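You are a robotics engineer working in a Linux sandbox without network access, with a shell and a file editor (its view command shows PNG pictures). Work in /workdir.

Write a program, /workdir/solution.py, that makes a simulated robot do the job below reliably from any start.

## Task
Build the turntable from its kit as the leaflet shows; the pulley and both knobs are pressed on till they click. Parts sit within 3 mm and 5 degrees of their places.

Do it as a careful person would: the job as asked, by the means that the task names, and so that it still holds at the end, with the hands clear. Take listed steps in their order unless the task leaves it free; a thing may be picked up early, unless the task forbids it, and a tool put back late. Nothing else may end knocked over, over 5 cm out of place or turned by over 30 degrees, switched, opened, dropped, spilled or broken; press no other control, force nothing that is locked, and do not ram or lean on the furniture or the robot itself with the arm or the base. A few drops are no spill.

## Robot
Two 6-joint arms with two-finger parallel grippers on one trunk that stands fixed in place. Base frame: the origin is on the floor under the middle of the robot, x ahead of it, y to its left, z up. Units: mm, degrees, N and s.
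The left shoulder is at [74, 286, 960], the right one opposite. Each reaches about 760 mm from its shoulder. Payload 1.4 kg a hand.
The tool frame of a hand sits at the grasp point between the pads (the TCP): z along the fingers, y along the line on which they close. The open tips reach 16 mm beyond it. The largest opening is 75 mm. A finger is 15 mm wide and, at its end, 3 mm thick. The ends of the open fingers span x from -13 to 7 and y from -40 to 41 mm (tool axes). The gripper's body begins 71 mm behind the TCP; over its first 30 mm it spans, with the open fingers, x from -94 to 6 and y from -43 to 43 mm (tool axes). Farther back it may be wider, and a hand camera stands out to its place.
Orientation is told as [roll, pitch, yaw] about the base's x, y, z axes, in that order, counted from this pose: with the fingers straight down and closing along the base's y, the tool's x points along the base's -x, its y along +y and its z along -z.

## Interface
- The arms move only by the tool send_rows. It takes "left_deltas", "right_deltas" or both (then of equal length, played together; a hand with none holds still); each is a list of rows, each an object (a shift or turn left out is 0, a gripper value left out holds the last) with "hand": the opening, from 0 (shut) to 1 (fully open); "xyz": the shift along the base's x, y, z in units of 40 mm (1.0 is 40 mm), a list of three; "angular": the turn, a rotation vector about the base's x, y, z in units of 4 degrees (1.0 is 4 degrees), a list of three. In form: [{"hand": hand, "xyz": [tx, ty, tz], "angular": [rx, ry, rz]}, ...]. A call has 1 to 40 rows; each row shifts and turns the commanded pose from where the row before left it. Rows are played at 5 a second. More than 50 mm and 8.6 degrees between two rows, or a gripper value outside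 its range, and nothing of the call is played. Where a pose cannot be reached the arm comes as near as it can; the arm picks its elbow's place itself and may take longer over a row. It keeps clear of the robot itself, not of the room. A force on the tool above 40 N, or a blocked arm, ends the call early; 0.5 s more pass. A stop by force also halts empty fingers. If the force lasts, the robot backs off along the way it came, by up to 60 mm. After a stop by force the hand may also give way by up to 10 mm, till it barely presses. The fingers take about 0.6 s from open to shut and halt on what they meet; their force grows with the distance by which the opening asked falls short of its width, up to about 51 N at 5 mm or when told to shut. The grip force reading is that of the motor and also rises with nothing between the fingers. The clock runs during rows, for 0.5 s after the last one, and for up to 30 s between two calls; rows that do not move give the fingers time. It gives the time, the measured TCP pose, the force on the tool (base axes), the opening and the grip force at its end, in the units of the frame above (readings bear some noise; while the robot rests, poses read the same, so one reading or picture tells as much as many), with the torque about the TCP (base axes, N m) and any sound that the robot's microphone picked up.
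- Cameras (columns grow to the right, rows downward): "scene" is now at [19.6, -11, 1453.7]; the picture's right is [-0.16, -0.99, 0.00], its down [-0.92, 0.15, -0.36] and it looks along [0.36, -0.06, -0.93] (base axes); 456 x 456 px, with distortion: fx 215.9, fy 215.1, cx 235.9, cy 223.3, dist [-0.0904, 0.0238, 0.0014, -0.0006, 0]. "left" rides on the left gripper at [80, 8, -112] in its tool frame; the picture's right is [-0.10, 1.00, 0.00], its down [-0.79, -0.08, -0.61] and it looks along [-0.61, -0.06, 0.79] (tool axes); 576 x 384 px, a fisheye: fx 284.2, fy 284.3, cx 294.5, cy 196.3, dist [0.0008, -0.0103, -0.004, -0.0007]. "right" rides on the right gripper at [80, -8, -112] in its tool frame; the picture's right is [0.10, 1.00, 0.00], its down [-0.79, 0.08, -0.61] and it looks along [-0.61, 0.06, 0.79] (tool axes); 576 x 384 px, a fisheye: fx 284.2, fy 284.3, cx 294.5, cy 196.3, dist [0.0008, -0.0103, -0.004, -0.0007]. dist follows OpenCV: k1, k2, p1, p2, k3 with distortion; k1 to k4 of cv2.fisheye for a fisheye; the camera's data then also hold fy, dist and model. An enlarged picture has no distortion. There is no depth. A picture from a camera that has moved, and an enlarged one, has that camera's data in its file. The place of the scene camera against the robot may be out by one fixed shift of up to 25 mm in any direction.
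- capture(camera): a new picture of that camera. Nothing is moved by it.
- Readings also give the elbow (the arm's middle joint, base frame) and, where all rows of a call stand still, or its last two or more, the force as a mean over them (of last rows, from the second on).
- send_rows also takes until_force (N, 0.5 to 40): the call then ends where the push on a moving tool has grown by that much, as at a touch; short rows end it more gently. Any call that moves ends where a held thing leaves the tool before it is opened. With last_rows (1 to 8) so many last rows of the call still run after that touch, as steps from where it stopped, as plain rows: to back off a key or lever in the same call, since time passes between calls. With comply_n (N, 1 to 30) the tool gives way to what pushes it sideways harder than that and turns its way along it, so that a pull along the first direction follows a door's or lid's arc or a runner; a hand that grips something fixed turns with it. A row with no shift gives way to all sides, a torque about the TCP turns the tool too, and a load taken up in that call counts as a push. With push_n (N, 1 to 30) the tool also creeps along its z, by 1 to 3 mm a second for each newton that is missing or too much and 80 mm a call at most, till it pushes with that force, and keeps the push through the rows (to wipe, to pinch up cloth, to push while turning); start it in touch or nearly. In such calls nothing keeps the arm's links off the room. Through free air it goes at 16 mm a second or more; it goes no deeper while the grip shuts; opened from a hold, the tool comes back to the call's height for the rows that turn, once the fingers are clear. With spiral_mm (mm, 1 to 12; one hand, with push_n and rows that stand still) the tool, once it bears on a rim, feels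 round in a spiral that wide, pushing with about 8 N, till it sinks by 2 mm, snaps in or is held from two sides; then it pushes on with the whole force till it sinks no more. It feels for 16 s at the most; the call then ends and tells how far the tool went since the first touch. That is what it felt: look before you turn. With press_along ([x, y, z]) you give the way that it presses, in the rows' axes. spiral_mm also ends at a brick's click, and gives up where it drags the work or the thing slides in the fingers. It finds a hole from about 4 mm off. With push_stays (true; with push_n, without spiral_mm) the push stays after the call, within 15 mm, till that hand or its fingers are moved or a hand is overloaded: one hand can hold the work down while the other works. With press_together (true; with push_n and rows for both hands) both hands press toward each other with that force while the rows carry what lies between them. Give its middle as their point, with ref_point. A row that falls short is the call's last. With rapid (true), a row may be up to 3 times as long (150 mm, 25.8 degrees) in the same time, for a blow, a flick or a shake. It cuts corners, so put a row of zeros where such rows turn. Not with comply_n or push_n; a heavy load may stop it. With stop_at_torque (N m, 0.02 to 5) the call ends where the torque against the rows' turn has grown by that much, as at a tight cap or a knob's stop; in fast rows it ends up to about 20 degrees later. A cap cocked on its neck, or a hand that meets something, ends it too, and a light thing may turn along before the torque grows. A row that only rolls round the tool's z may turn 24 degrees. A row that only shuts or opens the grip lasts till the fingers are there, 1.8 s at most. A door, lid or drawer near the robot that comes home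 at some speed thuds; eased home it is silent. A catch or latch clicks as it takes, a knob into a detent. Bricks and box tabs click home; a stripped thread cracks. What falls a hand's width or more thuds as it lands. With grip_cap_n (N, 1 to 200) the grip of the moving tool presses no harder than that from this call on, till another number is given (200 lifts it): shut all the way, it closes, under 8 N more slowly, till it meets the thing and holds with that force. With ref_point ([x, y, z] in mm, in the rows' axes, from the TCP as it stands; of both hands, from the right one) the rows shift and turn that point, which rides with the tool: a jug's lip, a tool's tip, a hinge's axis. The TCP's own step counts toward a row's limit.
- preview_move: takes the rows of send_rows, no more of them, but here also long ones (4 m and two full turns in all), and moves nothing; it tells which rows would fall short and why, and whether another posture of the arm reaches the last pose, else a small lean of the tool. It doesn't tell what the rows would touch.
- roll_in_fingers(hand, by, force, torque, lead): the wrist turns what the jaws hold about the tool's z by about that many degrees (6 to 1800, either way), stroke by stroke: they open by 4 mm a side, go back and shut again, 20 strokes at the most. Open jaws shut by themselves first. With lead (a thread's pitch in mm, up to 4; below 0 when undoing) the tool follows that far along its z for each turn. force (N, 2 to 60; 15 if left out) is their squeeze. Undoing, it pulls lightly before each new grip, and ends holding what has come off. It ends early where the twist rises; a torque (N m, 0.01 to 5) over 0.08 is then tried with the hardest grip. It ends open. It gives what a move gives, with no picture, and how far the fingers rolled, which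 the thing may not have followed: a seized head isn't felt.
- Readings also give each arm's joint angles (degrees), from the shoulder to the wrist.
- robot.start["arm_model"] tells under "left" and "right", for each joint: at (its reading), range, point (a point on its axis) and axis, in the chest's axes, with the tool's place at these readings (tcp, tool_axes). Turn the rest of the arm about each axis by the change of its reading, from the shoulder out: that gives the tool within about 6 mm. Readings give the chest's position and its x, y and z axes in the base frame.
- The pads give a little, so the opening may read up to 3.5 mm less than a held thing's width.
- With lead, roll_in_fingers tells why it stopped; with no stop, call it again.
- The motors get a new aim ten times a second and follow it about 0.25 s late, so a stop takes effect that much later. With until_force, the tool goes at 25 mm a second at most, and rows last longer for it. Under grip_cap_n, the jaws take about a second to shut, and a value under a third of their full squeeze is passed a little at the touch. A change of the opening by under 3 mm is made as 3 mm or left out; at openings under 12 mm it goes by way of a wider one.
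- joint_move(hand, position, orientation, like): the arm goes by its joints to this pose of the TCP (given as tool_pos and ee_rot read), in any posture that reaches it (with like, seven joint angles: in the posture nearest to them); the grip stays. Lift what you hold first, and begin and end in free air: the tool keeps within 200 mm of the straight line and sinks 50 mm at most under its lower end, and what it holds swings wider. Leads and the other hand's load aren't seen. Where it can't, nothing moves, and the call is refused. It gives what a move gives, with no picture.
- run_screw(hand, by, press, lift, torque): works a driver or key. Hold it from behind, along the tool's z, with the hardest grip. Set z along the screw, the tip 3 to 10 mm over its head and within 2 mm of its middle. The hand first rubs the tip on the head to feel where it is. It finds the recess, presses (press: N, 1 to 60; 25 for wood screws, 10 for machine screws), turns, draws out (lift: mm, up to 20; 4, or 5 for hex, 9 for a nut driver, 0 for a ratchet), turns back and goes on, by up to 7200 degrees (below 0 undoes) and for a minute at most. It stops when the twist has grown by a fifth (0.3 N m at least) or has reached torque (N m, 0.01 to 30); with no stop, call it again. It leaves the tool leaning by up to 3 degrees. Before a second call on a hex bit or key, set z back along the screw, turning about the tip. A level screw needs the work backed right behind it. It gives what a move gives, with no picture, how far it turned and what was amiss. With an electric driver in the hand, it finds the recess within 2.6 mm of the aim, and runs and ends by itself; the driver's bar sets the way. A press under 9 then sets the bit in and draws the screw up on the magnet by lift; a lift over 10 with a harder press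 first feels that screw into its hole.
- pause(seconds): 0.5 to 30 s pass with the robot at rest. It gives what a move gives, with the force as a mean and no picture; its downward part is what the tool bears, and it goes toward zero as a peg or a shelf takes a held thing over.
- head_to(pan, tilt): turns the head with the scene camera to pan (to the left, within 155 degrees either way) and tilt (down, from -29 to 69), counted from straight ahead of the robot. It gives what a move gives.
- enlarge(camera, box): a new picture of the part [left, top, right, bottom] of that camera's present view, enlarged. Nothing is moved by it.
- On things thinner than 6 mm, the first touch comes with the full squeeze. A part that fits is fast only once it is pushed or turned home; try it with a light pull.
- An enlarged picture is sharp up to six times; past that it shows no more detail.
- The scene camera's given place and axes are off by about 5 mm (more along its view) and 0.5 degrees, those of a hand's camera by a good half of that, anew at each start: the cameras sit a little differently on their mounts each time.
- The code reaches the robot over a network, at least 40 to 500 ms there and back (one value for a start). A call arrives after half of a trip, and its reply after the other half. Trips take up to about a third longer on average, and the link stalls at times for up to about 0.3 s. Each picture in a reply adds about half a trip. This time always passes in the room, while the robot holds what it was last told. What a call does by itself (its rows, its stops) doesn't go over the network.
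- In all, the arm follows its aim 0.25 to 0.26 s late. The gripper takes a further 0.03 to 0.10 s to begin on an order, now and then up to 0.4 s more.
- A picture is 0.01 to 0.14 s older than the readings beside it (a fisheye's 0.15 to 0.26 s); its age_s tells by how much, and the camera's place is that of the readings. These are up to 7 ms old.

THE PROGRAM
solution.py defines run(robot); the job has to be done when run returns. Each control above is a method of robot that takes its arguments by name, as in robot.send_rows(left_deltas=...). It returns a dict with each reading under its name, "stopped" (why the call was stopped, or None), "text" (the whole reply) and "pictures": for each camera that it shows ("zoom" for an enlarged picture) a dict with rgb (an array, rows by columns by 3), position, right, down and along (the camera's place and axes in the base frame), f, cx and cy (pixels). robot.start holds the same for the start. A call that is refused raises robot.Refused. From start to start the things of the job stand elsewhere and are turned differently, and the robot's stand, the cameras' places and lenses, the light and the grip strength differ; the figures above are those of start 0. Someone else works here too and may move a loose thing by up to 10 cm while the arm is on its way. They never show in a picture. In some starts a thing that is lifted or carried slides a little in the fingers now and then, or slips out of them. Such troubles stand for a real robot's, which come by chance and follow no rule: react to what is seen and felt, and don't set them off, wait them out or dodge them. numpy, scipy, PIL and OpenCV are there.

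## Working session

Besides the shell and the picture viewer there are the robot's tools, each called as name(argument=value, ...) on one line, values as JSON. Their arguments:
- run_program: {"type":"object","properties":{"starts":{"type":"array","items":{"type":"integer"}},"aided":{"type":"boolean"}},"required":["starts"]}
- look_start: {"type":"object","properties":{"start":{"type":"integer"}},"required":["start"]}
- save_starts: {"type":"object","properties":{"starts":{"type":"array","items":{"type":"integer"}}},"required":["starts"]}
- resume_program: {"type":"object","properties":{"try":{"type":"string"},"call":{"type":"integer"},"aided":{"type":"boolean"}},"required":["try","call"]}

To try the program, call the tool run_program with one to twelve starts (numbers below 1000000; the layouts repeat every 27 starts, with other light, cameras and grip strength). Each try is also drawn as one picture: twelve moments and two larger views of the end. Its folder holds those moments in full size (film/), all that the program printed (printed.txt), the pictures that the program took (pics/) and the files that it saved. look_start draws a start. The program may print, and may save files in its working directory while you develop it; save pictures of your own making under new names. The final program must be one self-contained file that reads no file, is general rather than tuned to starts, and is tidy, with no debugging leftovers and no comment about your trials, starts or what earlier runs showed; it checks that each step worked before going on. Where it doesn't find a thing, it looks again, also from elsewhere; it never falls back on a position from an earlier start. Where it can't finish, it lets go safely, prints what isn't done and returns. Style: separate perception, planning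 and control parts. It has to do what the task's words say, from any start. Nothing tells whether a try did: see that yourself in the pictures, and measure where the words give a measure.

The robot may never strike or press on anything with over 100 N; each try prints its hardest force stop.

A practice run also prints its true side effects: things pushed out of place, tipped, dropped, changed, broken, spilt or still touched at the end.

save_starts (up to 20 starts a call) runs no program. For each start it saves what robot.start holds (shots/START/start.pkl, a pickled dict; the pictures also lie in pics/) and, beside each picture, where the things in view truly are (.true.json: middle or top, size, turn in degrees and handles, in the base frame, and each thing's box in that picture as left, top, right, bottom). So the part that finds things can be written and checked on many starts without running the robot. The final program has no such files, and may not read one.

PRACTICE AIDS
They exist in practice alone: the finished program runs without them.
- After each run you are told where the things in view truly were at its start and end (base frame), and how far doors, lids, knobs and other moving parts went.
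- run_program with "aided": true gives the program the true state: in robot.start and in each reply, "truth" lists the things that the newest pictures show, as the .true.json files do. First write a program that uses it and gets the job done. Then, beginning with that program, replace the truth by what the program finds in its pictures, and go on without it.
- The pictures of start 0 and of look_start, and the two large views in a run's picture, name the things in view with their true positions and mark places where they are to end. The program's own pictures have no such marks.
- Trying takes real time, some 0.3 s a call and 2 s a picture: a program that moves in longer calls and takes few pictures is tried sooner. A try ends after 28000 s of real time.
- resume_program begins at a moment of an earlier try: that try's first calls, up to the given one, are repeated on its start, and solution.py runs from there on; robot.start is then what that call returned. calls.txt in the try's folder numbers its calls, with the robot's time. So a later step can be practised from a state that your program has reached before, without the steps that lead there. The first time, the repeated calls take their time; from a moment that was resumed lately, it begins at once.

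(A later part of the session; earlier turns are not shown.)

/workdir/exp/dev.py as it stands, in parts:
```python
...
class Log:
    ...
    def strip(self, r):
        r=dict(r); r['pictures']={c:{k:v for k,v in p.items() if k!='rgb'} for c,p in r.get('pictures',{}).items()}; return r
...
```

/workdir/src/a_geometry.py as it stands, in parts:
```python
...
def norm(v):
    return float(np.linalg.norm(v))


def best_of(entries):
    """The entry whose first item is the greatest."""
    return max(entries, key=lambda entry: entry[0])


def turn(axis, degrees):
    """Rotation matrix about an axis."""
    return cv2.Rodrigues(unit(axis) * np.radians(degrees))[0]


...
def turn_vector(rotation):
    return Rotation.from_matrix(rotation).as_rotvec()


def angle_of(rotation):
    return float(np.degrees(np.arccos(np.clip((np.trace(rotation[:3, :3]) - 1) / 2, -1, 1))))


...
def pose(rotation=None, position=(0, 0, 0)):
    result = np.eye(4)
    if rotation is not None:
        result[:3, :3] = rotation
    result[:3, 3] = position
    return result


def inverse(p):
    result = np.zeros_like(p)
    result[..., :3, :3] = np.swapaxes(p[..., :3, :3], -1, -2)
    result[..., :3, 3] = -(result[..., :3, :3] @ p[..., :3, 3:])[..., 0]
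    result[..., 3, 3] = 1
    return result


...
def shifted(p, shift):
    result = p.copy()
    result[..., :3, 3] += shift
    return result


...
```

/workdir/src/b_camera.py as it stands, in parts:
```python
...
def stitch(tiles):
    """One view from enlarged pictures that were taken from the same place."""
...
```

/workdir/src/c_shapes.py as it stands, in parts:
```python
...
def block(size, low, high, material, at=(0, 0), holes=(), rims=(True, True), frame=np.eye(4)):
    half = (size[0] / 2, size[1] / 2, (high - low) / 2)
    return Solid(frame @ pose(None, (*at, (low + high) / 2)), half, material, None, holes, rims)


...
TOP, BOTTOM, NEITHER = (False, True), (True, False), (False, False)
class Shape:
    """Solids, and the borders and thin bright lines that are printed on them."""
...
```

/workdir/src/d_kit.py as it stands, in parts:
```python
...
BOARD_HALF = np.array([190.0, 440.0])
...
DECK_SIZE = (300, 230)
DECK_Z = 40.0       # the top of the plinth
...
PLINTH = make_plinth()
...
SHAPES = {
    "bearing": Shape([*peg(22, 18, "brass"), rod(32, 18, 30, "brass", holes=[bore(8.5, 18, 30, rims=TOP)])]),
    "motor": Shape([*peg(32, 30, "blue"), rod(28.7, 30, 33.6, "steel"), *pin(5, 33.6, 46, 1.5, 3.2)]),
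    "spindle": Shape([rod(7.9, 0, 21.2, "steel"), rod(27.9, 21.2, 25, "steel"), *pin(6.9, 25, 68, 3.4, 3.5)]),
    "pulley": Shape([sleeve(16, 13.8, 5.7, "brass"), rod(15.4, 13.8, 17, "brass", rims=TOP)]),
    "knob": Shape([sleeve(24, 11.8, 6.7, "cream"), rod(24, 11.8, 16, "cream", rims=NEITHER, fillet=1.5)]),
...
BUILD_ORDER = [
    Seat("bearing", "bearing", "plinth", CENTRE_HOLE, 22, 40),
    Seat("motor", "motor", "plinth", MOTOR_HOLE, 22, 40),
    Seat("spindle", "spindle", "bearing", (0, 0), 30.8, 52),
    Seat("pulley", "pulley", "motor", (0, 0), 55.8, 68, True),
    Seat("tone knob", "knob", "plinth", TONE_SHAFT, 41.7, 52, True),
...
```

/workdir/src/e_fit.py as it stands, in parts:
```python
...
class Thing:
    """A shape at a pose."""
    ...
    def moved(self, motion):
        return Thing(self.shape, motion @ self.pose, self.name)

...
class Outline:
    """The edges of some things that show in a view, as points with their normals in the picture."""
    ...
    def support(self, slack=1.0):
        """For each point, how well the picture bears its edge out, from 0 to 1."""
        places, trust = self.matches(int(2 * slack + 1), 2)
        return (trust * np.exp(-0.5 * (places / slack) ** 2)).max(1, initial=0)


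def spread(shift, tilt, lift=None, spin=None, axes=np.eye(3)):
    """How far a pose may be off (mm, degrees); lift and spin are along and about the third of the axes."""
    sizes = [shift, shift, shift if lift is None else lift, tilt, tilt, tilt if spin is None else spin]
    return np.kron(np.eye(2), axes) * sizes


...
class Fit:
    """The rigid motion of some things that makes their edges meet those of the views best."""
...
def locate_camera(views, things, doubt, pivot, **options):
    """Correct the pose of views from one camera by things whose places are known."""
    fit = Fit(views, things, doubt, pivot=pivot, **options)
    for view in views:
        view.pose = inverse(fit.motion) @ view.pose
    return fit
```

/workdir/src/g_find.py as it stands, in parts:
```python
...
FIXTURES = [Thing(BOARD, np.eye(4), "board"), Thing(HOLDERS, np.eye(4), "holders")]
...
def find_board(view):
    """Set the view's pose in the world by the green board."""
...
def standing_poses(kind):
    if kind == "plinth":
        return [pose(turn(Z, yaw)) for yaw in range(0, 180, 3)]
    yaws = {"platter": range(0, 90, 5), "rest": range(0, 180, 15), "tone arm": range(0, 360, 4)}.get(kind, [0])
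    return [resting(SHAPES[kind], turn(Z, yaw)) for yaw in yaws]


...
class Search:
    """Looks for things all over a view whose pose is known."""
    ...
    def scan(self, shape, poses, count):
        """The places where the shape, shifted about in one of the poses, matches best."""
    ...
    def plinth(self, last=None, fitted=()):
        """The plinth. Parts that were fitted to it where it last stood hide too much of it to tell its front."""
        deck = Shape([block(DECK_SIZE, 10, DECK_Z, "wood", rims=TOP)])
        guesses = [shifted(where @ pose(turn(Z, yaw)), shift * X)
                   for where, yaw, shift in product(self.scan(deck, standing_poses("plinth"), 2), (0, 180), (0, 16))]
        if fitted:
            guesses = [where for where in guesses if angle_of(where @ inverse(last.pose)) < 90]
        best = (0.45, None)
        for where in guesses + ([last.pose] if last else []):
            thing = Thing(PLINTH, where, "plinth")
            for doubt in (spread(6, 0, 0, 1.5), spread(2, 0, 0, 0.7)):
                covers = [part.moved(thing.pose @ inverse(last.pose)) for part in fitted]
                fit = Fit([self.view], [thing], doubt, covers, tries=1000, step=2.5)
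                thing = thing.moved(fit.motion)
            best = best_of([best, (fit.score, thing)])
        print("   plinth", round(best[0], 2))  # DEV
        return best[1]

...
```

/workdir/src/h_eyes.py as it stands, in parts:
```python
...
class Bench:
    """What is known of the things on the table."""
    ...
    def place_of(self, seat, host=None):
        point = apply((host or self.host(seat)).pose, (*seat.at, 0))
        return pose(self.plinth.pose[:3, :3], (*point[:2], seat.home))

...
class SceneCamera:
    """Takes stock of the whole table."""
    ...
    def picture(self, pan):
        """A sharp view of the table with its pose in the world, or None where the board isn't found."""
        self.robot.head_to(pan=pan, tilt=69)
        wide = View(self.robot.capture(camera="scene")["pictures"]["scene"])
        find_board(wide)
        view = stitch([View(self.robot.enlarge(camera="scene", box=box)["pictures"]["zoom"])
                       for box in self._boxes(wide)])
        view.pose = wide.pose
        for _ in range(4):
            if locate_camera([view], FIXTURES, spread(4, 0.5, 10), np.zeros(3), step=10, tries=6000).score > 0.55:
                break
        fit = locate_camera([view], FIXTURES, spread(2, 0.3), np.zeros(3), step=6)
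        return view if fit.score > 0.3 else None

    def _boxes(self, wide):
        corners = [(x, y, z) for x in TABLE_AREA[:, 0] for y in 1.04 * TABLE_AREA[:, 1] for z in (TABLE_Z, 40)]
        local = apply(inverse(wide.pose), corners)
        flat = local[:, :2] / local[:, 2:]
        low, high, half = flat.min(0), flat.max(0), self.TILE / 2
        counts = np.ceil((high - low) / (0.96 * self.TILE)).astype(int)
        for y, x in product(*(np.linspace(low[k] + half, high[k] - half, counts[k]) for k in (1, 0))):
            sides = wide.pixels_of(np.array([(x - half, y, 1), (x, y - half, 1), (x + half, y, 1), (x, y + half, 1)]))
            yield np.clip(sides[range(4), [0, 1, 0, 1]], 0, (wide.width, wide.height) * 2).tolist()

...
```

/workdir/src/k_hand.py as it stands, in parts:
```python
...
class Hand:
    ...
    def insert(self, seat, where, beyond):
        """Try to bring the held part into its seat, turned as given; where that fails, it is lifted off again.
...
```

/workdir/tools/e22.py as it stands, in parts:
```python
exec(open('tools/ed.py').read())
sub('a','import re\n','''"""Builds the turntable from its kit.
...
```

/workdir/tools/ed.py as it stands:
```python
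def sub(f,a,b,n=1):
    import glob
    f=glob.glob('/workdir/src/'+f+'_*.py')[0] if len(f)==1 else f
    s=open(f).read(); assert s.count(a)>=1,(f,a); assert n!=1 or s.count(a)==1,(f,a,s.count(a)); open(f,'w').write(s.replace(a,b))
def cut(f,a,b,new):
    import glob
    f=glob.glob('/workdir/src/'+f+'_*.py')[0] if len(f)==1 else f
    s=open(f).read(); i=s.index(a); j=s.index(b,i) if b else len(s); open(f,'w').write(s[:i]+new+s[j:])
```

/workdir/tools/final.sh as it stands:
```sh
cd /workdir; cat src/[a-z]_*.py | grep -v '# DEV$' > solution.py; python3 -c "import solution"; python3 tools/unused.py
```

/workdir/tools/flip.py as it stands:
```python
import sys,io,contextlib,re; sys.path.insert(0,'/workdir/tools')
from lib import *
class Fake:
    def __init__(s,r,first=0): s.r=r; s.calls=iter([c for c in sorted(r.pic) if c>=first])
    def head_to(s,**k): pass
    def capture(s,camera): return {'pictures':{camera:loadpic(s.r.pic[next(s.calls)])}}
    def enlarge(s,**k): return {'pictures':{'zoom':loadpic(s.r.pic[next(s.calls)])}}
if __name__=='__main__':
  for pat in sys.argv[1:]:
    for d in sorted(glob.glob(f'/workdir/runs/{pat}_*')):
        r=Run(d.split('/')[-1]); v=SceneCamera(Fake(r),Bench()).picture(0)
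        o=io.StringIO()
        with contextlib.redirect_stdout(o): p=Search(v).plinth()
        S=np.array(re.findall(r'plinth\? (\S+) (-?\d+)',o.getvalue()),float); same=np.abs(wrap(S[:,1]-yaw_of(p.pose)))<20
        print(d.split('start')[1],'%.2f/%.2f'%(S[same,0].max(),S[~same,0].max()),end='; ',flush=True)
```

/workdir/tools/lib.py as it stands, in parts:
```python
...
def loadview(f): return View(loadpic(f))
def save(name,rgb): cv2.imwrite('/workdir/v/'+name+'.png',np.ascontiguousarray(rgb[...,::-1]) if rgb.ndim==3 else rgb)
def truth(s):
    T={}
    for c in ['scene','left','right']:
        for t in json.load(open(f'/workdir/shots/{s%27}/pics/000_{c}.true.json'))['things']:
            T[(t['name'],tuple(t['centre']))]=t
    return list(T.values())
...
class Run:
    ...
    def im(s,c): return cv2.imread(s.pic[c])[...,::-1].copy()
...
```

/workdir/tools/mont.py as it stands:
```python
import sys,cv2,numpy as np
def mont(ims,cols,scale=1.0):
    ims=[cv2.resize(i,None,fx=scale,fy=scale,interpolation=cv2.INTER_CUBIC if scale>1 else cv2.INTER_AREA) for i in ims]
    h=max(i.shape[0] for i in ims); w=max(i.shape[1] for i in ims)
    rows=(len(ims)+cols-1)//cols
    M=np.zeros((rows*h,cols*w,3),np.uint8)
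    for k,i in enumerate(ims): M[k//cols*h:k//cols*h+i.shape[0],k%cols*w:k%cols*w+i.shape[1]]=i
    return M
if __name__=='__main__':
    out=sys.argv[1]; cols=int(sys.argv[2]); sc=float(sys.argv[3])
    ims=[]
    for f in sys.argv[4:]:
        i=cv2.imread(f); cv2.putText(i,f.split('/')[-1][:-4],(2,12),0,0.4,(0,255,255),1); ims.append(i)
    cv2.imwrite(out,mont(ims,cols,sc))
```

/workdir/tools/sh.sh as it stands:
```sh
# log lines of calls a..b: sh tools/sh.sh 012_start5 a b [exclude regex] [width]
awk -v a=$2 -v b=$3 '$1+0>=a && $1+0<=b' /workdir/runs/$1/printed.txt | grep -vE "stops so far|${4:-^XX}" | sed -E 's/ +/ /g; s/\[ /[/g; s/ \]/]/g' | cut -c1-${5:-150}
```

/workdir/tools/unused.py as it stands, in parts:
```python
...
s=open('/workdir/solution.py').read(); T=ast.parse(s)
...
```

View /workdir/v/a.png

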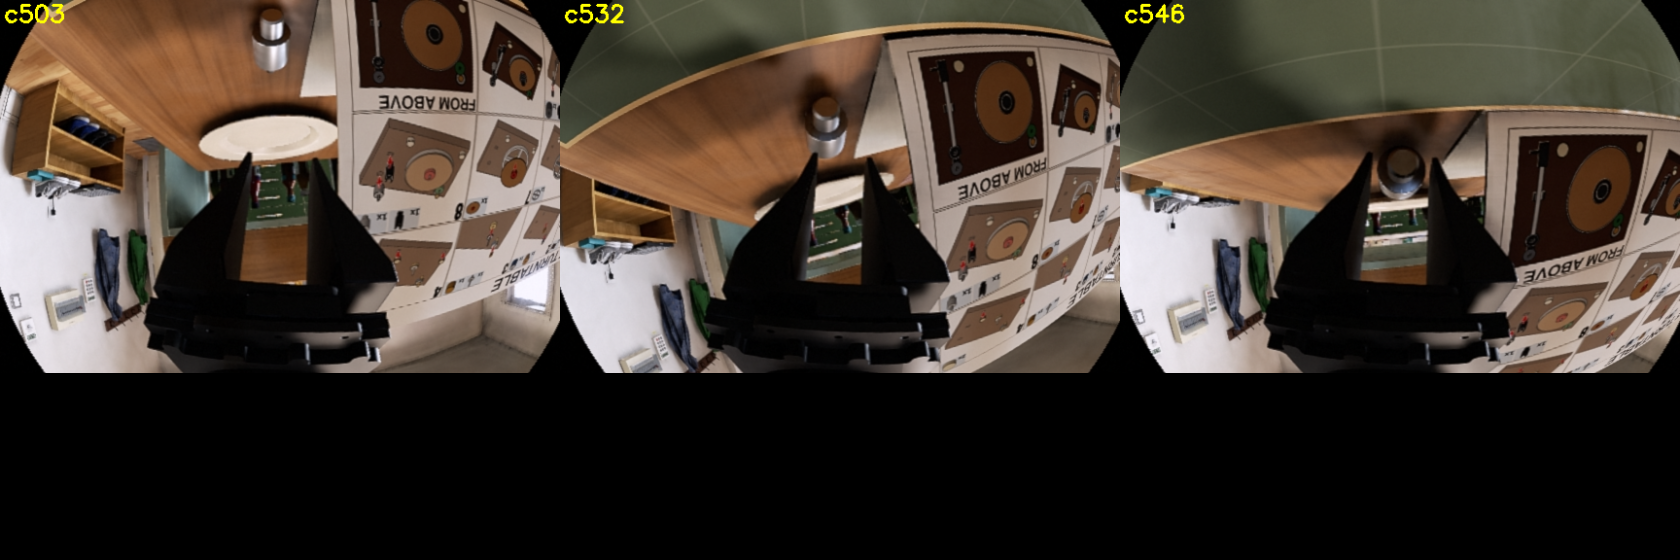

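```bash
cd /workdir && grep "plinth" runs/030_start131/printed.txt | head -4; awk '$1>=722 && $1<=737 {printf "%s:%s ",$1,$4}' runs/030_start132/calls.txt; cat > /tmp/s.py <<'EOF'
import sys; sys.path.insert(0,'/workdir/tools')
from lib import *
r=Run('030_start132'); C=[c for c in sorted(r.pic) if c>720 and r.im(c).shape[1]==576]; print(C)
ims=[r.im(c) for c in C[-2:]]
q=Run('030_start131'); C=[c for c in sorted(q.pic) if 748<c<=764]; ims.append(cv2.resize(q.im(C[0])[40:344],(576,384)))
save('a',np.hstack(ims))
EOF
OMP_NUM_THREADS=1 python3 /tmp/s.py
```

```text
   plinth 0.47
   plinth 0.72
 134  200   travel lack 3.9 plinth False 45 [-126.8  129.6   68.8]
   plinth 0.67
722:enlarge 723:send_rows 724:capture 725:enlarge 726:send_rows 727:send_rows 728:send_rows 729:capture 730:enlarge 731:send_rows 732:send_rows 733:send_rows 734:capture 735:enlarge 736:send_rows 737:send_rows [721, 722, 724, 725, 729, 730, 734, 735]Traceback (most recent call last):
  File "/tmp/s.py", line 6, in <module>
    save('a',np.hstack(ims))
             ~~~~~~~~~^^^^^
    return _nx.concatenate(arrs, 1, dtype=dtype, casting=casting)
           ~~~~~~~~~~~~~~~^^^^^^^^^^^^^^^^^^^^^^^^^^^^^^^^^^^^^^^
ValueError: all the input array dimensions except for the concatenation axis must match exactly, but along dimension 0, the array at index 0 has size 384 and the array at index 1 has size 576
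```

View /workdir/v/a.png

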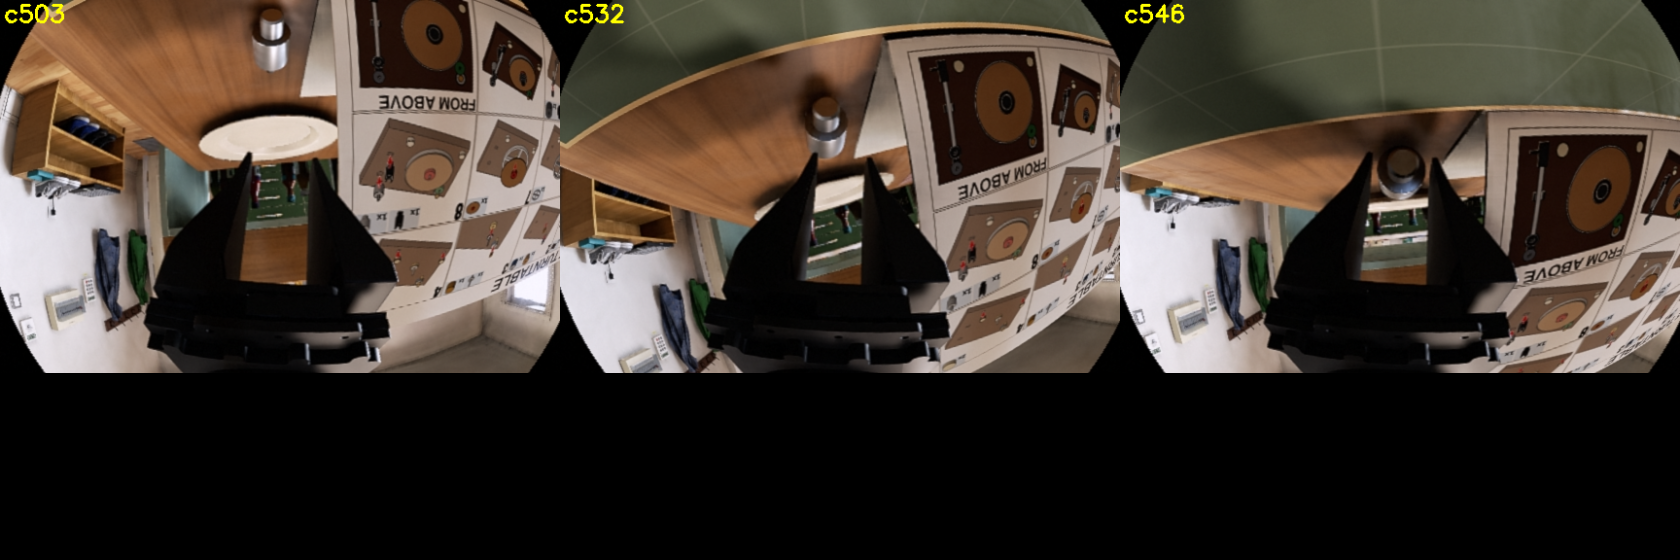

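```bash
cd /workdir && cat > /tmp/s.py <<'EOF'
import sys; sys.path.insert(0,'/workdir/tools')
from lib import *
r=Run('030_start132'); ims=[r.im(724),r.im(734)]
q=Run('030_start131'); C=[c for c in sorted(q.pic) if 748<c<=764]; v=stitch([loadview(q.pic[c]) for c in C[1:]]); im=v.rgb; k=1152/im.shape[1]
save('a',np.vstack([np.hstack(ims),cv2.resize(im,(1152,int(k*im.shape[0])),interpolation=cv2.INTER_AREA)]))
EOF
OMP_NUM_THREADS=1 python3 /tmp/s.py && echo drawn; for d in runs/02[0-9]_start* runs/030_start*; do [ -d $d ] && grep -m1 "^   plinth" $d/printed.txt | awk '{printf "%s\n",$2}'; done | sort -n | head -12 | tr '\n' ' '; echo; for d in runs/02[0-9]_start* runs/030_start*; do [ -d $d ] && grep "^   plinth" $d/printed.txt | tail -n +2 | awk '{printf "%s\n",$2}'; done | sort -n | head -12 | tr '\n' ' '
```

```text
drawn
0.45 0.47 0.73 0.73 0.75 0.76 0.77 0.77 0.77 0.77 0.77 0.78 
0.53 0.64 0.64 0.64 0.65 0.65 0.65 0.65 0.65 0.65 0.65 0.65 
```

View /workdir/v/a.png

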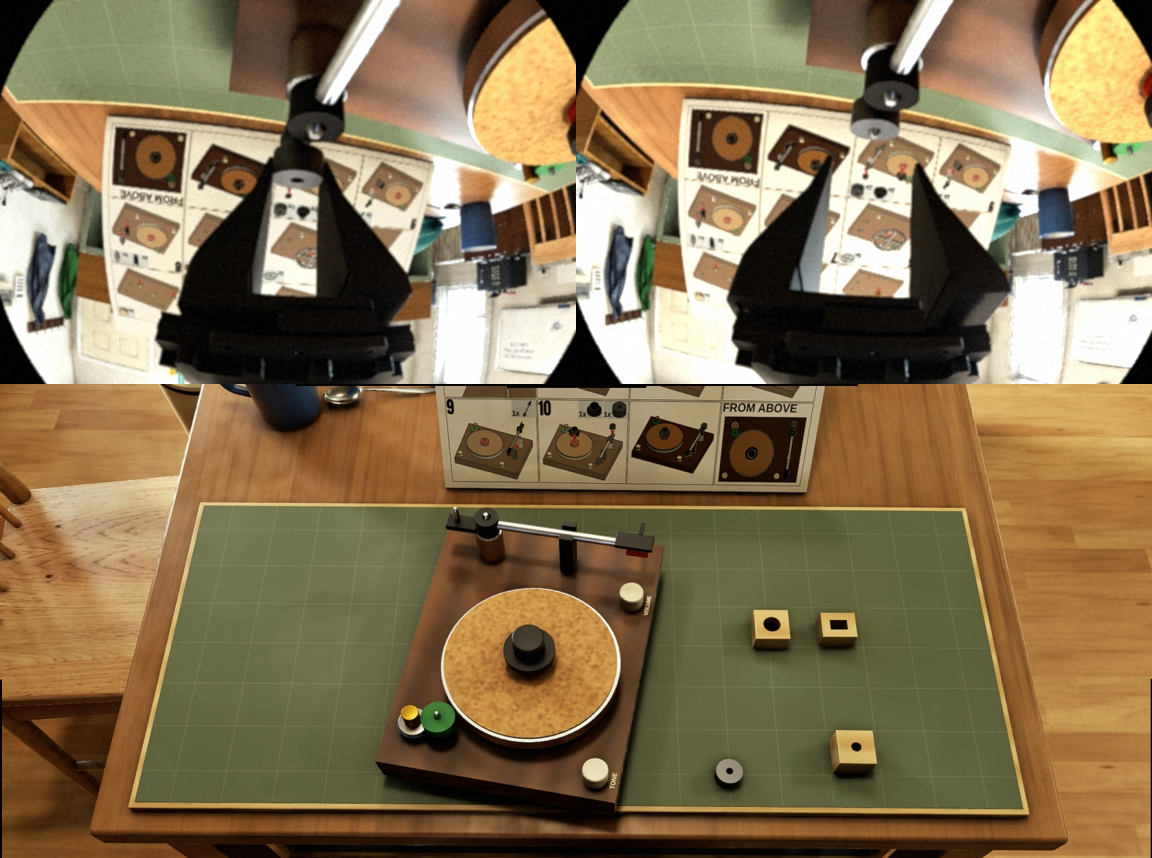

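```bash
cd /workdir && grep -m1 -H "^   plinth 0.4" runs/0[23][0-9]_start*/printed.txt; grep -H "^   plinth 0.5" runs/0[23][0-9]_start*/printed.txt;  sh tools/sh.sh 030_start131 0 60 'track|kinds|held|lower|lined|next|leg|inspect|grip' 120 | head -24; grep " seat " runs/030_start131/printed.txt | cut -c1-90; grep -n "def scan" -A42 src/g_find.py
```

```text
runs/030_start125/printed.txt:   plinth 0.45
runs/030_start131/printed.txt:   plinth 0.47
runs/030_start131/printed.txt:   plinth 0.53
 plinth 0.47
 14 8 survey True 48s [-32.8 61.2 0.] t0.0 -10.0 knob [-24 -264 8] t3 0.72; idler [-4 -136 6] t2 0.71; tone arm [97 -282
 17 46 mount #0 0.83/894 [77.4 5. -106.2]
 18 46 loc #1 0.43,0.43/939 [-21.1 158.3 168.5] d [2.3 5.2 -0.5] 3.3 F [0.8 -0.4 0.1] gap 75.0
 21 50 mount #3 0.87/912 [77. 5. -106.3]
 22 50 loc #4 0.52,0.51/779 [2.2 248.7 173.1] d [-2.7 -2.9 3.2] 0.3 F [1.7 -0.3 0.6] gap 75.0
 24 55 loc #6 0.43,0.43/1062 [-99.2 94.6 169.7] d [-0.6 1.9 1.] 0.4 F [0. 0.2 -0.5] gap 75.0
 28 70 mount #8 0.68/922 [80.7 -6.6 -113.9]
 29 70 loc #9 0.33,0.34/975 [-22.1 -149.7 178.4] d [-2. 2.7 8.6] 3.2 F [0.8 0.8 0.4] gap 75.0
 32 73 mount #11 0.73/912 [80.1 -6.6 -114.1]
 33 73 loc #12 0.41,0.42/918 [6.3 -237.8 166.6] d [-0.9 -1.2 -3.7] 1.3 F [0.6 -0.2 0.4] gap 75.0
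 35 78 loc #14 0.32,0.32/1160 [-92. -77.9 169.2] d [-1.8 4.5 -0.4] 1.0 F [0.6 0.2 0.9] gap 75.0
 38 82 mount #16 0.74/913 [80.2 -6.4 -114.3]
 39 82 loc #17 0.43,0.43/802 [6.2 -299.4 174.2] d [-2.3 -1. 3.4] 3.6 F [-0.5 0.1 -0.3] gap 75.0
 42 85 mount #19 0.77/913 [80. -6.5 -114.3]
 43 85 loc #20 0.43,0.43/715 [-3.6 -390.7 170.8] d [-0.4 0.4 0.3] 0.6 F [0.5 0.1 0.4] gap 75.0
 45 91 loc #22 0.44,0.44/946 [-43.1 -213. 168.3] d [-1.2 -2.9 -0.2] 0.7 F [1. 0.3 0.2] gap 75.0
 47 96 loc #24 0.48,0.48/621 [-162.3 -394.1 75.2] d [1. -0.7 1.5] 0.3 F [-0.8 -0.4 0.8] gap 59.9
 48 96 SETBACK the bearing isn't where it was seen
bearing: the bearing isn't where it was seen
 plinth 0.72
bearing: fitted
motor: fitted
spindle: fitted
  81  148   seat #172 0.81/28 [-66.6  46.2  22. ] [-0.1  0.2]
 120  190   seat #215 0.57/147 [-123.   154.1   22. ] [ 0.2 -0.5]
 173  258   seat #280 0.72/77 [-123.   154.6   22. ] [ 0.3 -0.1]
 212  304   seat #330 0.75/224 [-65.9  46.2  30.8] [0.6 0.3]
 247  345   seat #375 0.63/509 [-122.7  154.8   55.8] [0.5 0.2]
 284  384   seat #414 0.68/101 [-171.8  -16.    41.7] [0.4 0.4]
 361  467   seat #484 0.64/36 [ 25.  -51.6  41.7] [ 0.4 -0.1]
 452  586   seat #636 0.57/26 [-124.9  129.4   58. ] [-0.3 -0.4]
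 489  636   seat #679 0.80/73 [-66.4  46.7  56. ] [0.2 0.5]
 539  686   seat #742 0.00/0 [-66.6  46.2  70. ] [0. 0.]
 578  737   seat #783 0.72/40 [72.2 13.2 22. ] [-0.5  0.4]
 618  782   seat #830 0.82/97 [87.2 93.3 22. ] [-0.1 -0.2]
 671  832   seat #907 0.66/356 [87.3 94.1 74. ] [0.  0.6]
 715  879   seat #966 0.00/0 [-66.6  46.2  85. ] [0. 0.]
179:    def scan(self, shape, poses, count):
180-        """The places where the shape, shifted about in one of the poses, matches best."""
181-        view, found = self.view, []
182-        slack = max(1.8, 0.04 * shape.radius)
183-        size = min(50 * slack, 0.3 * view.eye[2])
184-        cell = np.float32(lattice((-size / 2,) * 2, (size / 2,) * 2, 1.1 * slack).reshape(-1, 3))
185-        busy = cv2.blur((np.max(self.edges, 0) > 200) * self.free * np.float32(1), (41, 41))
186-        layers = self.layers(int(np.ceil(0.7 * slack * view.focal[0] / view.eye[2])))
187-        for centre in lattice(self.area[0] + size / 2, self.area[1] + size / 2, size).reshape(-1, 3):
188-            middles = view.project(centre + cell + apply(poses[0], shape.middle))
189-            shifts = cell[view.holds(middles) & ((sample(busy, middles) > 0.03) | (shape.radius > 120))]
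190-            for screen in self.screens:
191-                shifts = shifts[~screen.hides(view.eye, centre + shifts, 0)]
192-            for where in poses if len(shifts) else ():
193-                where = shifted(where, centre)
194-                pixels, slopes, layer, weights = self._pattern(shape, where)
195-                column, row = (np.int32(np.clip(shifts[:, :2] @ slopes[..., k] + pixels[:, k], 0, limit - 1))
196-                               for k, limit in enumerate((view.width, view.height)))
197-                merits = layers.take((layer * view.height + row) * view.width + column) @ weights
198-                for _ in range(2):
199-                    best = merits.argmax()
200-                    found.append((merits[best], shifted(where, shifts[best])))
201-                    merits[np.abs(shifts - shifts[best]).max(1) < 8 * slack] = 0
202-        kept = []
203-        for _, where in sorted(found, key=lambda entry: -entry[0])[:40 * count]:
204-            rivals = sum(norm(apply(where, shape.middle) - apply(k, shape.middle)) < 8 * slack for k in kept)
205-            if rivals <= count // 5:
206-                kept.append(where)
207-        return kept[:count]
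208-
209-    def _pattern(self, shape, where):
210-        """Points to look at, the layer to look in for each, and their weights."""
211-        bearing = np.rint(5 * unit((self.view.eye - where[:3, 3]) @ where[:3, :3] - shape.middle))
212-        points, tangents, colours = look_of(shape, tuple(bearing))
213-        points, count = apply(where, points), len(tangents)
214-        pixels, *nudged = self.view.project(points + np.array([[0 * X], [X], [Y], [Z]]))
215-        slopes = np.array(nudged) - pixels
216-        runs = np.einsum("na,ank->nk", tangents @ where[:3, :3].T, slopes[:, :count])
217-        layer = np.concatenate([np.rint(np.arctan2(runs[:, 0], -runs[:, 1]) * 8 / np.pi) % 8, colours + 8])
218-        weights = np.where(layer < 8, 0.75 / count, 0.25 / len(colours))
219-        return np.float32(pixels + 0.5), np.float32(slopes[:2]), np.int32(layer), np.float32(weights)
220-
221-    def likeness(self, thing, others):
```

```bash
cd /workdir && cat > /tmp/s.py <<'EOF'
import glob,re,numpy as np
np.set_printoptions(precision=1,suppress=True,linewidth=150)
R={}
for f in glob.glob('runs/02[0-9]_start*/printed.txt')+glob.glob('runs/030_start*/printed.txt'):
    for m in re.finditer(r'check (\w+(?: arm)?) (\w+) #\d+ ([\d.,]+)/\d+ \[ *(\S+) +(\S+) +(\S+?) *\] (\S+)',open(f).read()):
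        if m[2]=='True': R.setdefault(m[1],[]).append([np.hypot(float(m[4]),float(m[5])),float(m[6]),float(m[7])])
for k,v in R.items():
    v=np.sort(np.array(v),0); print('%-9s'%k,len(v),'xy',v[[len(v)//2,-3,-2,-1],0],'z',v[[0,1,2,len(v)//2,-3,-2,-1],1],'ang',v[[len(v)//2,-4,-3,-2,-1],2])
EOF
python3 /tmp/s.py; grep -n "^def find_board" -A40 src/g_find.py; grep -m1 "survey" runs/030_start125/printed.txt | cut -c1-200; cat tools/t_first.py
```

```text
bearing   87 xy [0.7 1.8 1.8 1.8] z [-1.3 -0.9 -0.4  0.1  0.4  0.6  1.2] ang [0.3 0.7 0.7 0.7 0.8]
motor     85 xy [0.6 1.4 1.7 1.8] z [-1.7 -0.4 -0.4  0.4  1.4  1.5  2. ] ang [0.4 1.2 1.2 1.5 1.9]
spindle   85 xy [0.8 1.7 1.8 1.9] z [-1.9 -1.6 -1.4 -0.3  0.3  0.4  0.8] ang [0.5 0.9 1.  1.  1.1]
pulley    85 xy [0.6 2.  2.1 2.8] z [-2.7 -2.4 -1.7 -0.3  0.3  0.5  2.1] ang [0.7 1.2 1.4 1.4 2. ]
knob      168 xy [0.4 1.7 2.7 2.9] z [-0.4 -0.3  0.1  1.3  2.3  2.4  2.6] ang [0.7 2.6 2.7 2.7 2.8]
idler     82 xy [0.5 1.5 1.8 2. ] z [-1.4 -1.2 -0.9  0.2  1.1  1.1  1.8] ang [0.2 0.5 0.5 0.5 0.6]
platter   82 xy [0.9 1.6 1.6 1.7] z [-0.1  0.1  0.1  0.6  1.1  1.3  2.8] ang [0.3 0.6 0.7 1.  1.4]
mat       81 xy [0.8 1.7 1.7 1.8] z [-1.2 -1.  -1.  -0.5 -0.1  0.   0.1] ang [0.3 0.6 0.6 0.6 0.7]
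rest      93 xy [1.1 2.1 2.4 2.5] z [-2.9 -2.7 -2.7 -1.6  0.1  0.1  0.2] ang [0.6 1.  1.  1.1 1.7]
pillar    93 xy [0.9 2.3 2.4 2.5] z [-2.6 -2.1 -1.8 -0.5  0.6  0.7  1.5] ang [0.4 1.  1.  1.1 1.3]
tone arm  90 xy [0.9 2.5 2.6 2.6] z [-1.8 -1.5 -1.4 -0.2  0.7  0.8  1. ] ang [0.4 0.9 1.  1.  1.7]
weight    81 xy [0.6 1.4 1.7 2.3] z [-1.2 -1.1 -1.  -0.3  0.2  1.1  2. ] ang [0.3 0.6 0.7 0.7 0.8]
ring      88 xy [1.3 2.4 2.4 3. ] z [-1.8 -1.1 -1.  -0.1  0.5  0.6  0.6] ang [0.7 1.2 1.3 1.4 3.6]
17:def find_board(view):
18-    """Set the view's pose in the world by the green board."""
19-    step = 5.0
20-    view.pose = view.told
21-    grid = lattice((-50, -1000), (1150, 1000), step, BOARD_HEIGHT)
22-    pixels = view.project(grid)
23-    red, green, blue = np.moveaxis(sample(view.tone, pixels), -1, 0)
24-    greenness = np.clip((green - red + 0.25) / 0.2, 0, 1) * (green > blue + 0.05) * view.holds(pixels)
25-    window = lattice((-350, -520), (350, 520), step)
26-    best = (-np.inf, None)
27-    for yaw in range(-15, 16, 3):
28-        out = (np.abs(window @ turn(Z, yaw))[..., :2] - BOARD_HALF).max(-1)
29-        kernel = ((out > -40) & (out < -6)).astype(np.float32) - ((out > -6) & (out < 25))
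30-        merit = cv2.filter2D(greenness.astype(np.float32), -1, kernel, borderType=cv2.BORDER_CONSTANT)
31-        if merit.max() > best[0]:
32-            best = (merit.max(), pose(turn(Z, yaw), grid.reshape(-1, 3)[merit.argmax()]))
33-    view.pose = inverse(best[1]) @ view.told
34-    locate_camera([view], FIXTURES[:1], spread(6, 0.5, 12, 2), np.zeros(3), step=3, tries=4000)
35-
36-
37-def find_leaflet(view):
38-    """The leaflet that leans behind the board, by its white margin against the wood."""
39-    warmth = np.ascontiguousarray(view.tone[..., 0] - view.tone[..., 2])
40-    margins = []
41-    for half, low in ((207, 4), (214, -6)):
42-        points = [(0, side * half, z) for side in (-1, 1) for z in range(10, 80, 10)]
43-        margins.append(apply(LEAFLET_LEAN, points + [(0, y, low) for y in range(-200, 201, 25)]))
44-    feet = lattice((BOARD_HALF[0], -250), (280, 250), 3, TABLE_Z + 2).reshape(-1, 3)
45-    best = (-np.inf, None)
46-    for yaw in np.arange(-7.5, 8, 1.5):
47-        inside, outside = (sample(warmth, view.project(feet[:, None] + m @ turn(Z, -yaw))) for m in margins)
48-        merit = np.clip(outside - inside, -0.3, 0.3).mean(1) - inside.mean(1)
49-        if merit.max() > best[0]:
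50-            best = (merit.max(), pose(turn(Z, yaw), feet[merit.argmax()]))
51-    return Thing(LEAFLET, best[1], "leaflet")
52-
53-
54-def resting(shape, rotation, level=0.0):
55-    """The pose of a shape that is turned so, has its middle over the origin and touches that level."""
56-    middle = rotation @ shape.middle
57-    return pose(rotation, (-middle[0], -middle[1], level - (shape.skin @ rotation[2]).min()))
  14    8 survey failed
import sys; sys.path.insert(0,'/workdir/tools')
from flip import *
D=sorted(d for p in sys.argv[2:] for d in glob.glob(f'/workdir/runs/{p}_*') if os.path.isdir(d))
for d in D[int(sys.argv[1])::2]:
    n=d.split('/')[-1]; s=int(n.split('start')[1]); r=Run(n); b=Bench(); c=SceneCamera(Fake(r),b)
    with contextlib.redirect_stdout(io.StringIO()): c.survey(0)
    T=truth(s); B=[t for t in T if 'board' in t['name']][0]; R=turn(Z,-((B['yaw']+45)%90-45))
    P=[(short(t['name']),(R@(np.array(t['centre'])-B['centre']))[:2]) for t in T]
    bad=[(p.name,p.middle[:2].round().astype(int).tolist(),round(float(p.merit),2),min(P,key=lambda q:norm(q[1]-p.middle[:2]))[0]) for p in b.loose if min([norm(q-p.middle[:2]) for k,q in P if k==p.name]+[99])>15]
    if bad or b.missing(): print(n,s%27,'WRONG',bad,'MISSING',b.missing(),'doubtful',sum(g.merit<CONVINCING for g in b.guesses()),flush=True)
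```

```bash
cd /workdir && grep -n "class Fake" -A9 tools/flip.py | cut -c1-220; cat > tools/t_board.py <<'EOF'
import sys; sys.path.insert(0,'/workdir/tools')
from lib import *
for n in sys.argv[1:]:
    r=Run(n); s=int(n.split('start')[1]); C=sorted(r.pic); wide=loadview(r.pic[C[0]]); Zs=[]
    for c in C[1:]:
        if 'zoom' not in r.pic[c]: break
        Zs.append(loadview(r.pic[c]))
    B=[t for t in truth(s) if 'board' in t['name']][0]; W=pose(turn(Z,(B['yaw']+45)%90-45),(*B['centre'][:2],759))
    def err(v): e=W@v.pose; return (e-v.told)[:3,3],np.degrees(turn_vector(e[:3,:3]@v.told[:3,:3].T))
    find_board(wide); print(n,'wide',*err(wide),'%.2f'%Outline(wide,FIXTURES[:1],(),3).support().mean())
    view=stitch(Zs); view.pose=wide.pose
    for _ in range(4):
        f=locate_camera([view], FIXTURES, spread(4, 0.5, 10), np.zeros(3), step=10, tries=6000); print('   %.2f'%f.score,*err(view))
        if f.score>0.55: break
    f=locate_camera([view], FIXTURES, spread(2, 0.3), np.zeros(3), step=6); print('  end %.2f'%f.score,*err(view))
EOF
OMP_NUM_THREADS=1 python3 tools/t_board.py 030_start125 030_start131 030_start132; grep -n "^def spread" -A5 src/*.py; grep -n "^def locate_camera" -A8 src/e_fit.py; sed -n 1,6p runs/030_start125/printed.txt | cut -c1-100
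```

```text
3:class Fake:
4-    def __init__(s,r,first=0): s.r=r; s.calls=iter([c for c in sorted(r.pic) if c>=first])
5-    def head_to(s,**k): pass
6-    def capture(s,camera): return {'pictures':{camera:loadpic(s.r.pic[next(s.calls)])}}
7-    def enlarge(s,**k): return {'pictures':{'zoom':loadpic(s.r.pic[next(s.calls)])}}
8-if __name__=='__main__':
9-  for pat in sys.argv[1:]:
10-    for d in sorted(glob.glob(f'/workdir/runs/{pat}_*')):
11-        r=Run(d.split('/')[-1]); v=SceneCamera(Fake(r),Bench()).picture(0)
12-        o=io.StringIO()
030_start125 wide [ 13.58 -22.77 -18.52] [-0.21 -0.97  0.51] 0.33
   0.31 [  6.18 -11.13 -27.86] [-0.5  -1.87  0.01]
   0.31 [  5.83  -9.86 -28.  ] [-0.55 -1.89 -0.04]
   0.31 [  5.73  -9.98 -28.56] [-0.54 -1.92 -0.03]
   0.31 [  5.92 -10.24 -27.81] [-0.54 -1.88 -0.03]
  end 0.31 [  6.   -10.73 -27.48] [-0.52 -1.86 -0.02]
030_start131 wide [ -9.36 -10.84 -10.4 ] [ 0.59 -1.13  0.82] 0.35
   0.30 [-20.04 -12.77  -7.73] [ 0.77 -1.68  1.15]
   0.34 [-24.59   1.88  -5.72] [ 0.05 -1.8   0.49]
   0.33 [-27.06   3.01 -12.49] [-0.09 -2.18  0.42]
   0.33 [-27.37   2.86 -13.26] [-0.09 -2.22  0.42]
  end 0.34 [-27.34   0.7  -13.19] [-0.05 -2.22  0.44]
030_start132 wide [ 4.79 -3.62  6.69] [ 0.22  0.18 -0.32] 0.33
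   0.64 [ 0.5   0.29 12.45] [-0.    0.13 -0.36]
  end 0.64 [ 0.52  0.32 12.47] [-0.    0.13 -0.36]
src/e_fit.py:91:def spread(shift, tilt, lift=None, spin=None, axes=np.eye(3)):
src/e_fit.py-92-    """How far a pose may be off (mm, degrees); lift and spin are along and about the third of the axes."""
src/e_fit.py-93-    sizes = [shift, shift, shift if lift is None else lift, tilt, tilt, tilt if spin is None else spin]
src/e_fit.py-94-    return np.kron(np.eye(2), axes) * sizes
src/e_fit.py-95-
src/e_fit.py-96-
181:def locate_camera(views, things, doubt, pivot, **options):
182-    """Correct the pose of views from one camera by things whose places are known."""
183-    fit = Fit(views, things, doubt, pivot=pivot, **options)
184-    for view in views:
185-        view.pose = inverse(fit.motion) @ view.pose
186-    return fit
   plinth 0.45
  14    8 survey failed
   plinth 0.8
  31   14 survey True 24s [-40.  32.   0.] t0.0 84.4 mat [169 350   8] t0 0.83; platter [-92 358   7
  34   47   mount #0 0.85/920 [  81.7    5.5 -112.4]
  35   47     loc #1 0.55,0.55/1206 [-74.4 101.3 172.1] d [-9.4  6.4  2.7] 2.9 F [0.9 0.  0.6] gap 7
```

```bash
cd /workdir && cat > tools/t_board2.py <<'EOF'
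import sys; sys.path.insert(0,'/workdir/tools')
import lib
from lib import *
D=sorted(d for p in sys.argv[2:] for d in glob.glob(f'/workdir/runs/{p}_*') if os.path.isdir(d)); out=[]
for d in D[int(sys.argv[1])::2]:
    n=d.split('/')[-1]; r=Run(n); C=sorted(r.pic); firsts=[c for c in C if 'scene' in r.pic[c]]
    for c0 in sorted({firsts[0],firsts[-1]}):
        wide=loadview(r.pic[c0]); Zs=[]
        for c in range(c0+1,c0+20):
            if c not in r.pic or 'zoom' not in r.pic[c]: break
            Zs.append(loadview(r.pic[c]))
        lc=lib.locate_camera; lib.locate_camera=lambda *a,**k:0; find_board(wide); lib.locate_camera=lc; raw=wide.pose; find_board(wide)
        view=stitch(Zs); S=[]; P=[]; t=time.time()
        for p in (wide.pose,raw,shifted(raw,20*Z),shifted(raw,-20*Z),shifted(raw,10*X),shifted(raw,-10*X)):
            view.pose=p; locate_camera([view], FIXTURES, spread(4, 0.5, 10,1), np.zeros(3), step=10, tries=6000)
            S.append(locate_camera([view], FIXTURES, spread(2, 0.3), np.zeros(3), step=6).score); P.append(view.pose)
        m=P[int(np.argmax(S))]@inverse(raw)
        out.append((n,c0,S,np.r_[m[:3,3],np.degrees(turn_vector(m[:3,:3]))],time.time()-t))
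pickle.dump(out,open('/tmp/board%s.pkl'%sys.argv[1],'wb'))
EOF
export OMP_NUM_THREADS=1; (python3 tools/t_board2.py 0 021 023 024 026 029 030 & python3 tools/t_board2.py 1 021 023 024 026 029 030; wait); python3 - <<'EOF'
import pickle,numpy as np
np.set_printoptions(precision=2,suppress=True,linewidth=150)
O=sum((pickle.load(open('/tmp/board%d.pkl'%k,'rb')) for k in (0,1)),[]); S=np.array([o[2] for o in O]); M=np.array([o[3] for o in O])
print(len(O),'best',np.sort(S.max(1))[:10],'fail per start',(S<S.max(1)[:,None]-0.05).sum(0),'time',np.mean([o[4] for o in O]))
print('false scores',np.sort(S[S<S.max(1)[:,None]-0.05])[::-1][:15]); print(M.mean(0),M.std(0),M.min(0),M.max(0))
for o in O:
    if o[2][1]<max(o[2])-0.05 or o[2][0]<max(o[2])-0.05: print(o[0],o[1],np.array(o[2]),o[3])
EOF
```

```text
114 best [0.6  0.61 0.61 0.61 0.61 0.61 0.61 0.61 0.61 0.61] fail per start [ 6  1  3 27 64  0] time 0.7058429508878473
false scores [0.6  0.59 0.59 0.58 0.56 0.56 0.55 0.54 0.54 0.53 0.53 0.53 0.53 0.53 0.52]
[-8.03  0.47  9.13 -0.08 -0.02  0.09] [4.28 2.36 6.08 0.28 0.27 1.05] [-17.2   -5.12  -8.33  -0.79  -0.68  -2.9 ] [ 1.57  5.8  24.35  0.84  0.64  3.02]
023_start71 4 [0.4  0.65 0.65 0.23 0.33 0.65] [-16.66   4.26  19.53  -0.41  -0.68  -0.29]
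023_start77 646 [0.76 0.6  0.76 0.55 0.34 0.76] [-13.99   2.12  15.8   -0.13   0.26  -0.3 ]
026_start107 4 [0.45 0.61 0.61 0.42 0.27 0.61] [-17.2   -5.12  18.83   0.12  -0.38   0.43]
026_start107 48 [0.4  0.61 0.61 0.36 0.33 0.61] [-17.1   -5.05  18.74   0.12  -0.37   0.45]
030_start125 4 [0.31 0.63 0.63 0.63 0.37 0.63] [-11.32   2.28  13.38  -0.23  -0.25   0.24]
030_start125 16 [0.31 0.63 0.63 0.61 0.63 0.63] [-11.82   2.75  13.85  -0.17  -0.29   0.24]
030_start131 4 [0.38 0.64 0.26 0.23 0.24 0.65] [-16.62  -4.83  24.08  -0.09  -0.05  -2.6 ]
```

```bash
cd /workdir && python3 - <<'EOF'
exec(open('tools/ed.py').read())
sub('g','''    view.pose = inverse(best[1]) @ view.told
    locate_camera([view], FIXTURES[:1], spread(6, 0.5, 12, 2), np.zeros(3), step=3, tries=4000)
''','''    view.pose = inverse(best[1]) @ view.told
''')
sub('g','"""Set the view\'s pose in the world by the green board."""','"""Set the view\'s pose in the world, roughly, by the green board."""')
cut('h','        view.pose = wide.pose\n        for _ in range(4):','    def _boxes(','''        fits = []
        for ahead, up in product((-12, 0, 12), (-20, 0, 20)):
            view.pose = shifted(wide.pose, ahead * X + up * Z)
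            locate_camera([view], FIXTURES, spread(4, 0.5, 10, 1), np.zeros(3), step=10, tries=6000)
            fits.append((locate_camera([view], FIXTURES, spread(2, 0.3), np.zeros(3), step=6).score, view.pose))
        score, view.pose = best_of(fits)
        return view if score > 0.35 else None

''')
cut('g','        """The plinth. Parts that were fitted','        print("   plinth"','''        """The plinth on the board, with the parts that were fitted to it where it last stood."""
        deck = Shape([block(DECK_SIZE, 10, DECK_Z, "wood", rims=TOP)])
        places = [where for where in self.scan(deck, standing_poses("plinth"), 3) if all(abs(where[:2, 3]) < BOARD_HALF)]
        guesses = [shifted(where @ pose(turn(Z, yaw)), x * X) for where, yaw, x in product(places, (0, 180), (0, 16))]
        if fitted:
            guesses = [where for where in guesses if angle_of(where @ inverse(last.pose)) < 90]
        best = (0.45, None)
        self.plinths = []  # DEV
        for where in guesses + ([last.pose] if last else []):
            things = [Thing(PLINTH, where, "plinth")] + [part.moved(where @ inverse(last.pose)) for part in fitted]
            for doubt in (spread(6, 0, 0, 1.5), spread(2, 0, 0, 0.7)):
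                fit = Fit([self.view], things, doubt, tries=1000, step=2.5)
                things = [thing.moved(fit.motion) for thing in things]
            best = best_of([best, (fit.score, things[0])])
            self.plinths.append((fit.score, things[0]))  # DEV
''')
EOF
sh tools/final.sh
cat > tools/t_plinth.py <<'EOF'
import sys,re; sys.path.insert(0,'/workdir/tools')
from flip import *
D=sorted(d for p in sys.argv[2:] for d in glob.glob(f'/workdir/runs/{p}_*') if os.path.isdir(d)); out=[]
for d in D[int(sys.argv[1])::2]:
    n=d.split('/')[-1]; r=Run(n); s=int(n.split('start')[1]); T=truth(s); firsts=[c for c in sorted(r.pic) if 'scene' in r.pic[c]]
    B=[t for t in T if 'board' in t['name']][0]; by=(B['yaw']+45)%90-45; P=[t for t in T if 'plinth' in t['name']][0]
    tp=pose(turn(Z,P['yaw']-by),turn(Z,-by)@(np.array(P['centre'])-B['centre'])*(1,1,0))
    done=[]; last=0
    for l in open(d+'/printed.txt'):
        m=re.match(r' *(\d+) +\d+ ',l)
        if m: last=int(m[1])
        if l.strip().endswith(': fitted'): done.append(last)
    seen=set()
    for c0 in firsts:
        k=sum(x<c0 for x in done)
        if k in seen: continue
        seen.add(k); b=Bench(); t=time.time()
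        try: v=SceneCamera(Fake(r,c0),b).picture(0)
        except Exception as e: print(n,c0,repr(e)); continue
        if v is None: print(n,c0,'no board'); continue
        if k:
            b.plinth=Thing(PLINTH,tp,'plinth')
            for seat in BUILD_ORDER[:k]: b.fitted[seat.label]=Thing(SHAPES[seat.kind],b.place_of(seat),seat.kind)
        S=Search(v)
        with contextlib.redirect_stdout(io.StringIO()): p=S.plinth(b.plinth,b.fitted.values())
        ok=lambda q: norm((q.pose-tp)[:3,3])<3.5 and angle_of(q.pose@inverse(tp))<2
        out.append((n,c0,k,max([a for a,q in S.plinths if ok(q)]+[0]),max([a for a,q in S.plinths if not ok(q)]+[0]),norm((p.pose-tp)[:3,3]) if p else 99,time.time()-t))
pickle.dump(out,open('/tmp/pl%s.pkl'%sys.argv[1],'wb'))
EOF
export OMP_NUM_THREADS=1; (timeout 560 python3 tools/t_plinth.py 0 023 024 026 029 030 & timeout 560 python3 tools/t_plinth.py 1 023 024 026 029 030; wait) | head; python3 - <<'EOF'
import pickle,numpy as np
O=sum((pickle.load(open('/tmp/pl%d.pkl'%k,'rb')) for k in (0,1)),[]); print(len(O),'max err %.1f'%max(o[5] for o in O),'time %.1f'%max(o[6] for o in O))
for o in sorted(O,key=lambda o:o[3]-o[4])[:4]+sorted(O,key=lambda o:o[3])[:5]+sorted([o for o in O if o[2]],key=lambda o:o[3]-o[4])[:4]: print('%s %d k%d true %.2f false %.2f err %.1f'%o[:6])
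EOF
```

```text
long 1245 121
2619 lines
114 max err 1.7 time 4.0
030_start125 4 k0 true 0.80 false 0.58 err 0.1
026_start120 4 k0 true 0.81 false 0.58 err 0.1
024_start83 4 k0 true 0.84 false 0.60 err 0.1
030_start146 4 k0 true 0.80 false 0.56 err 0.2
026_start121 828 k12 true 0.61 false 0.00 err 0.3
026_start119 693 k12 true 0.61 false 0.00 err 0.1
029_start109 745 k12 true 0.61 false 0.00 err 0.8
024_start94 741 k11 true 0.62 false 0.00 err 0.4
029_start109 859 k13 true 0.62 false 0.00 err 0.8
024_start89 249 k5 true 0.72 false 0.28 err 0.3
024_start88 260 k4 true 0.70 false 0.26 err 0.1
026_start121 500 k5 true 0.76 false 0.29 err 0.2
024_start94 259 k2 true 0.78 false 0.29 err 0.0
```

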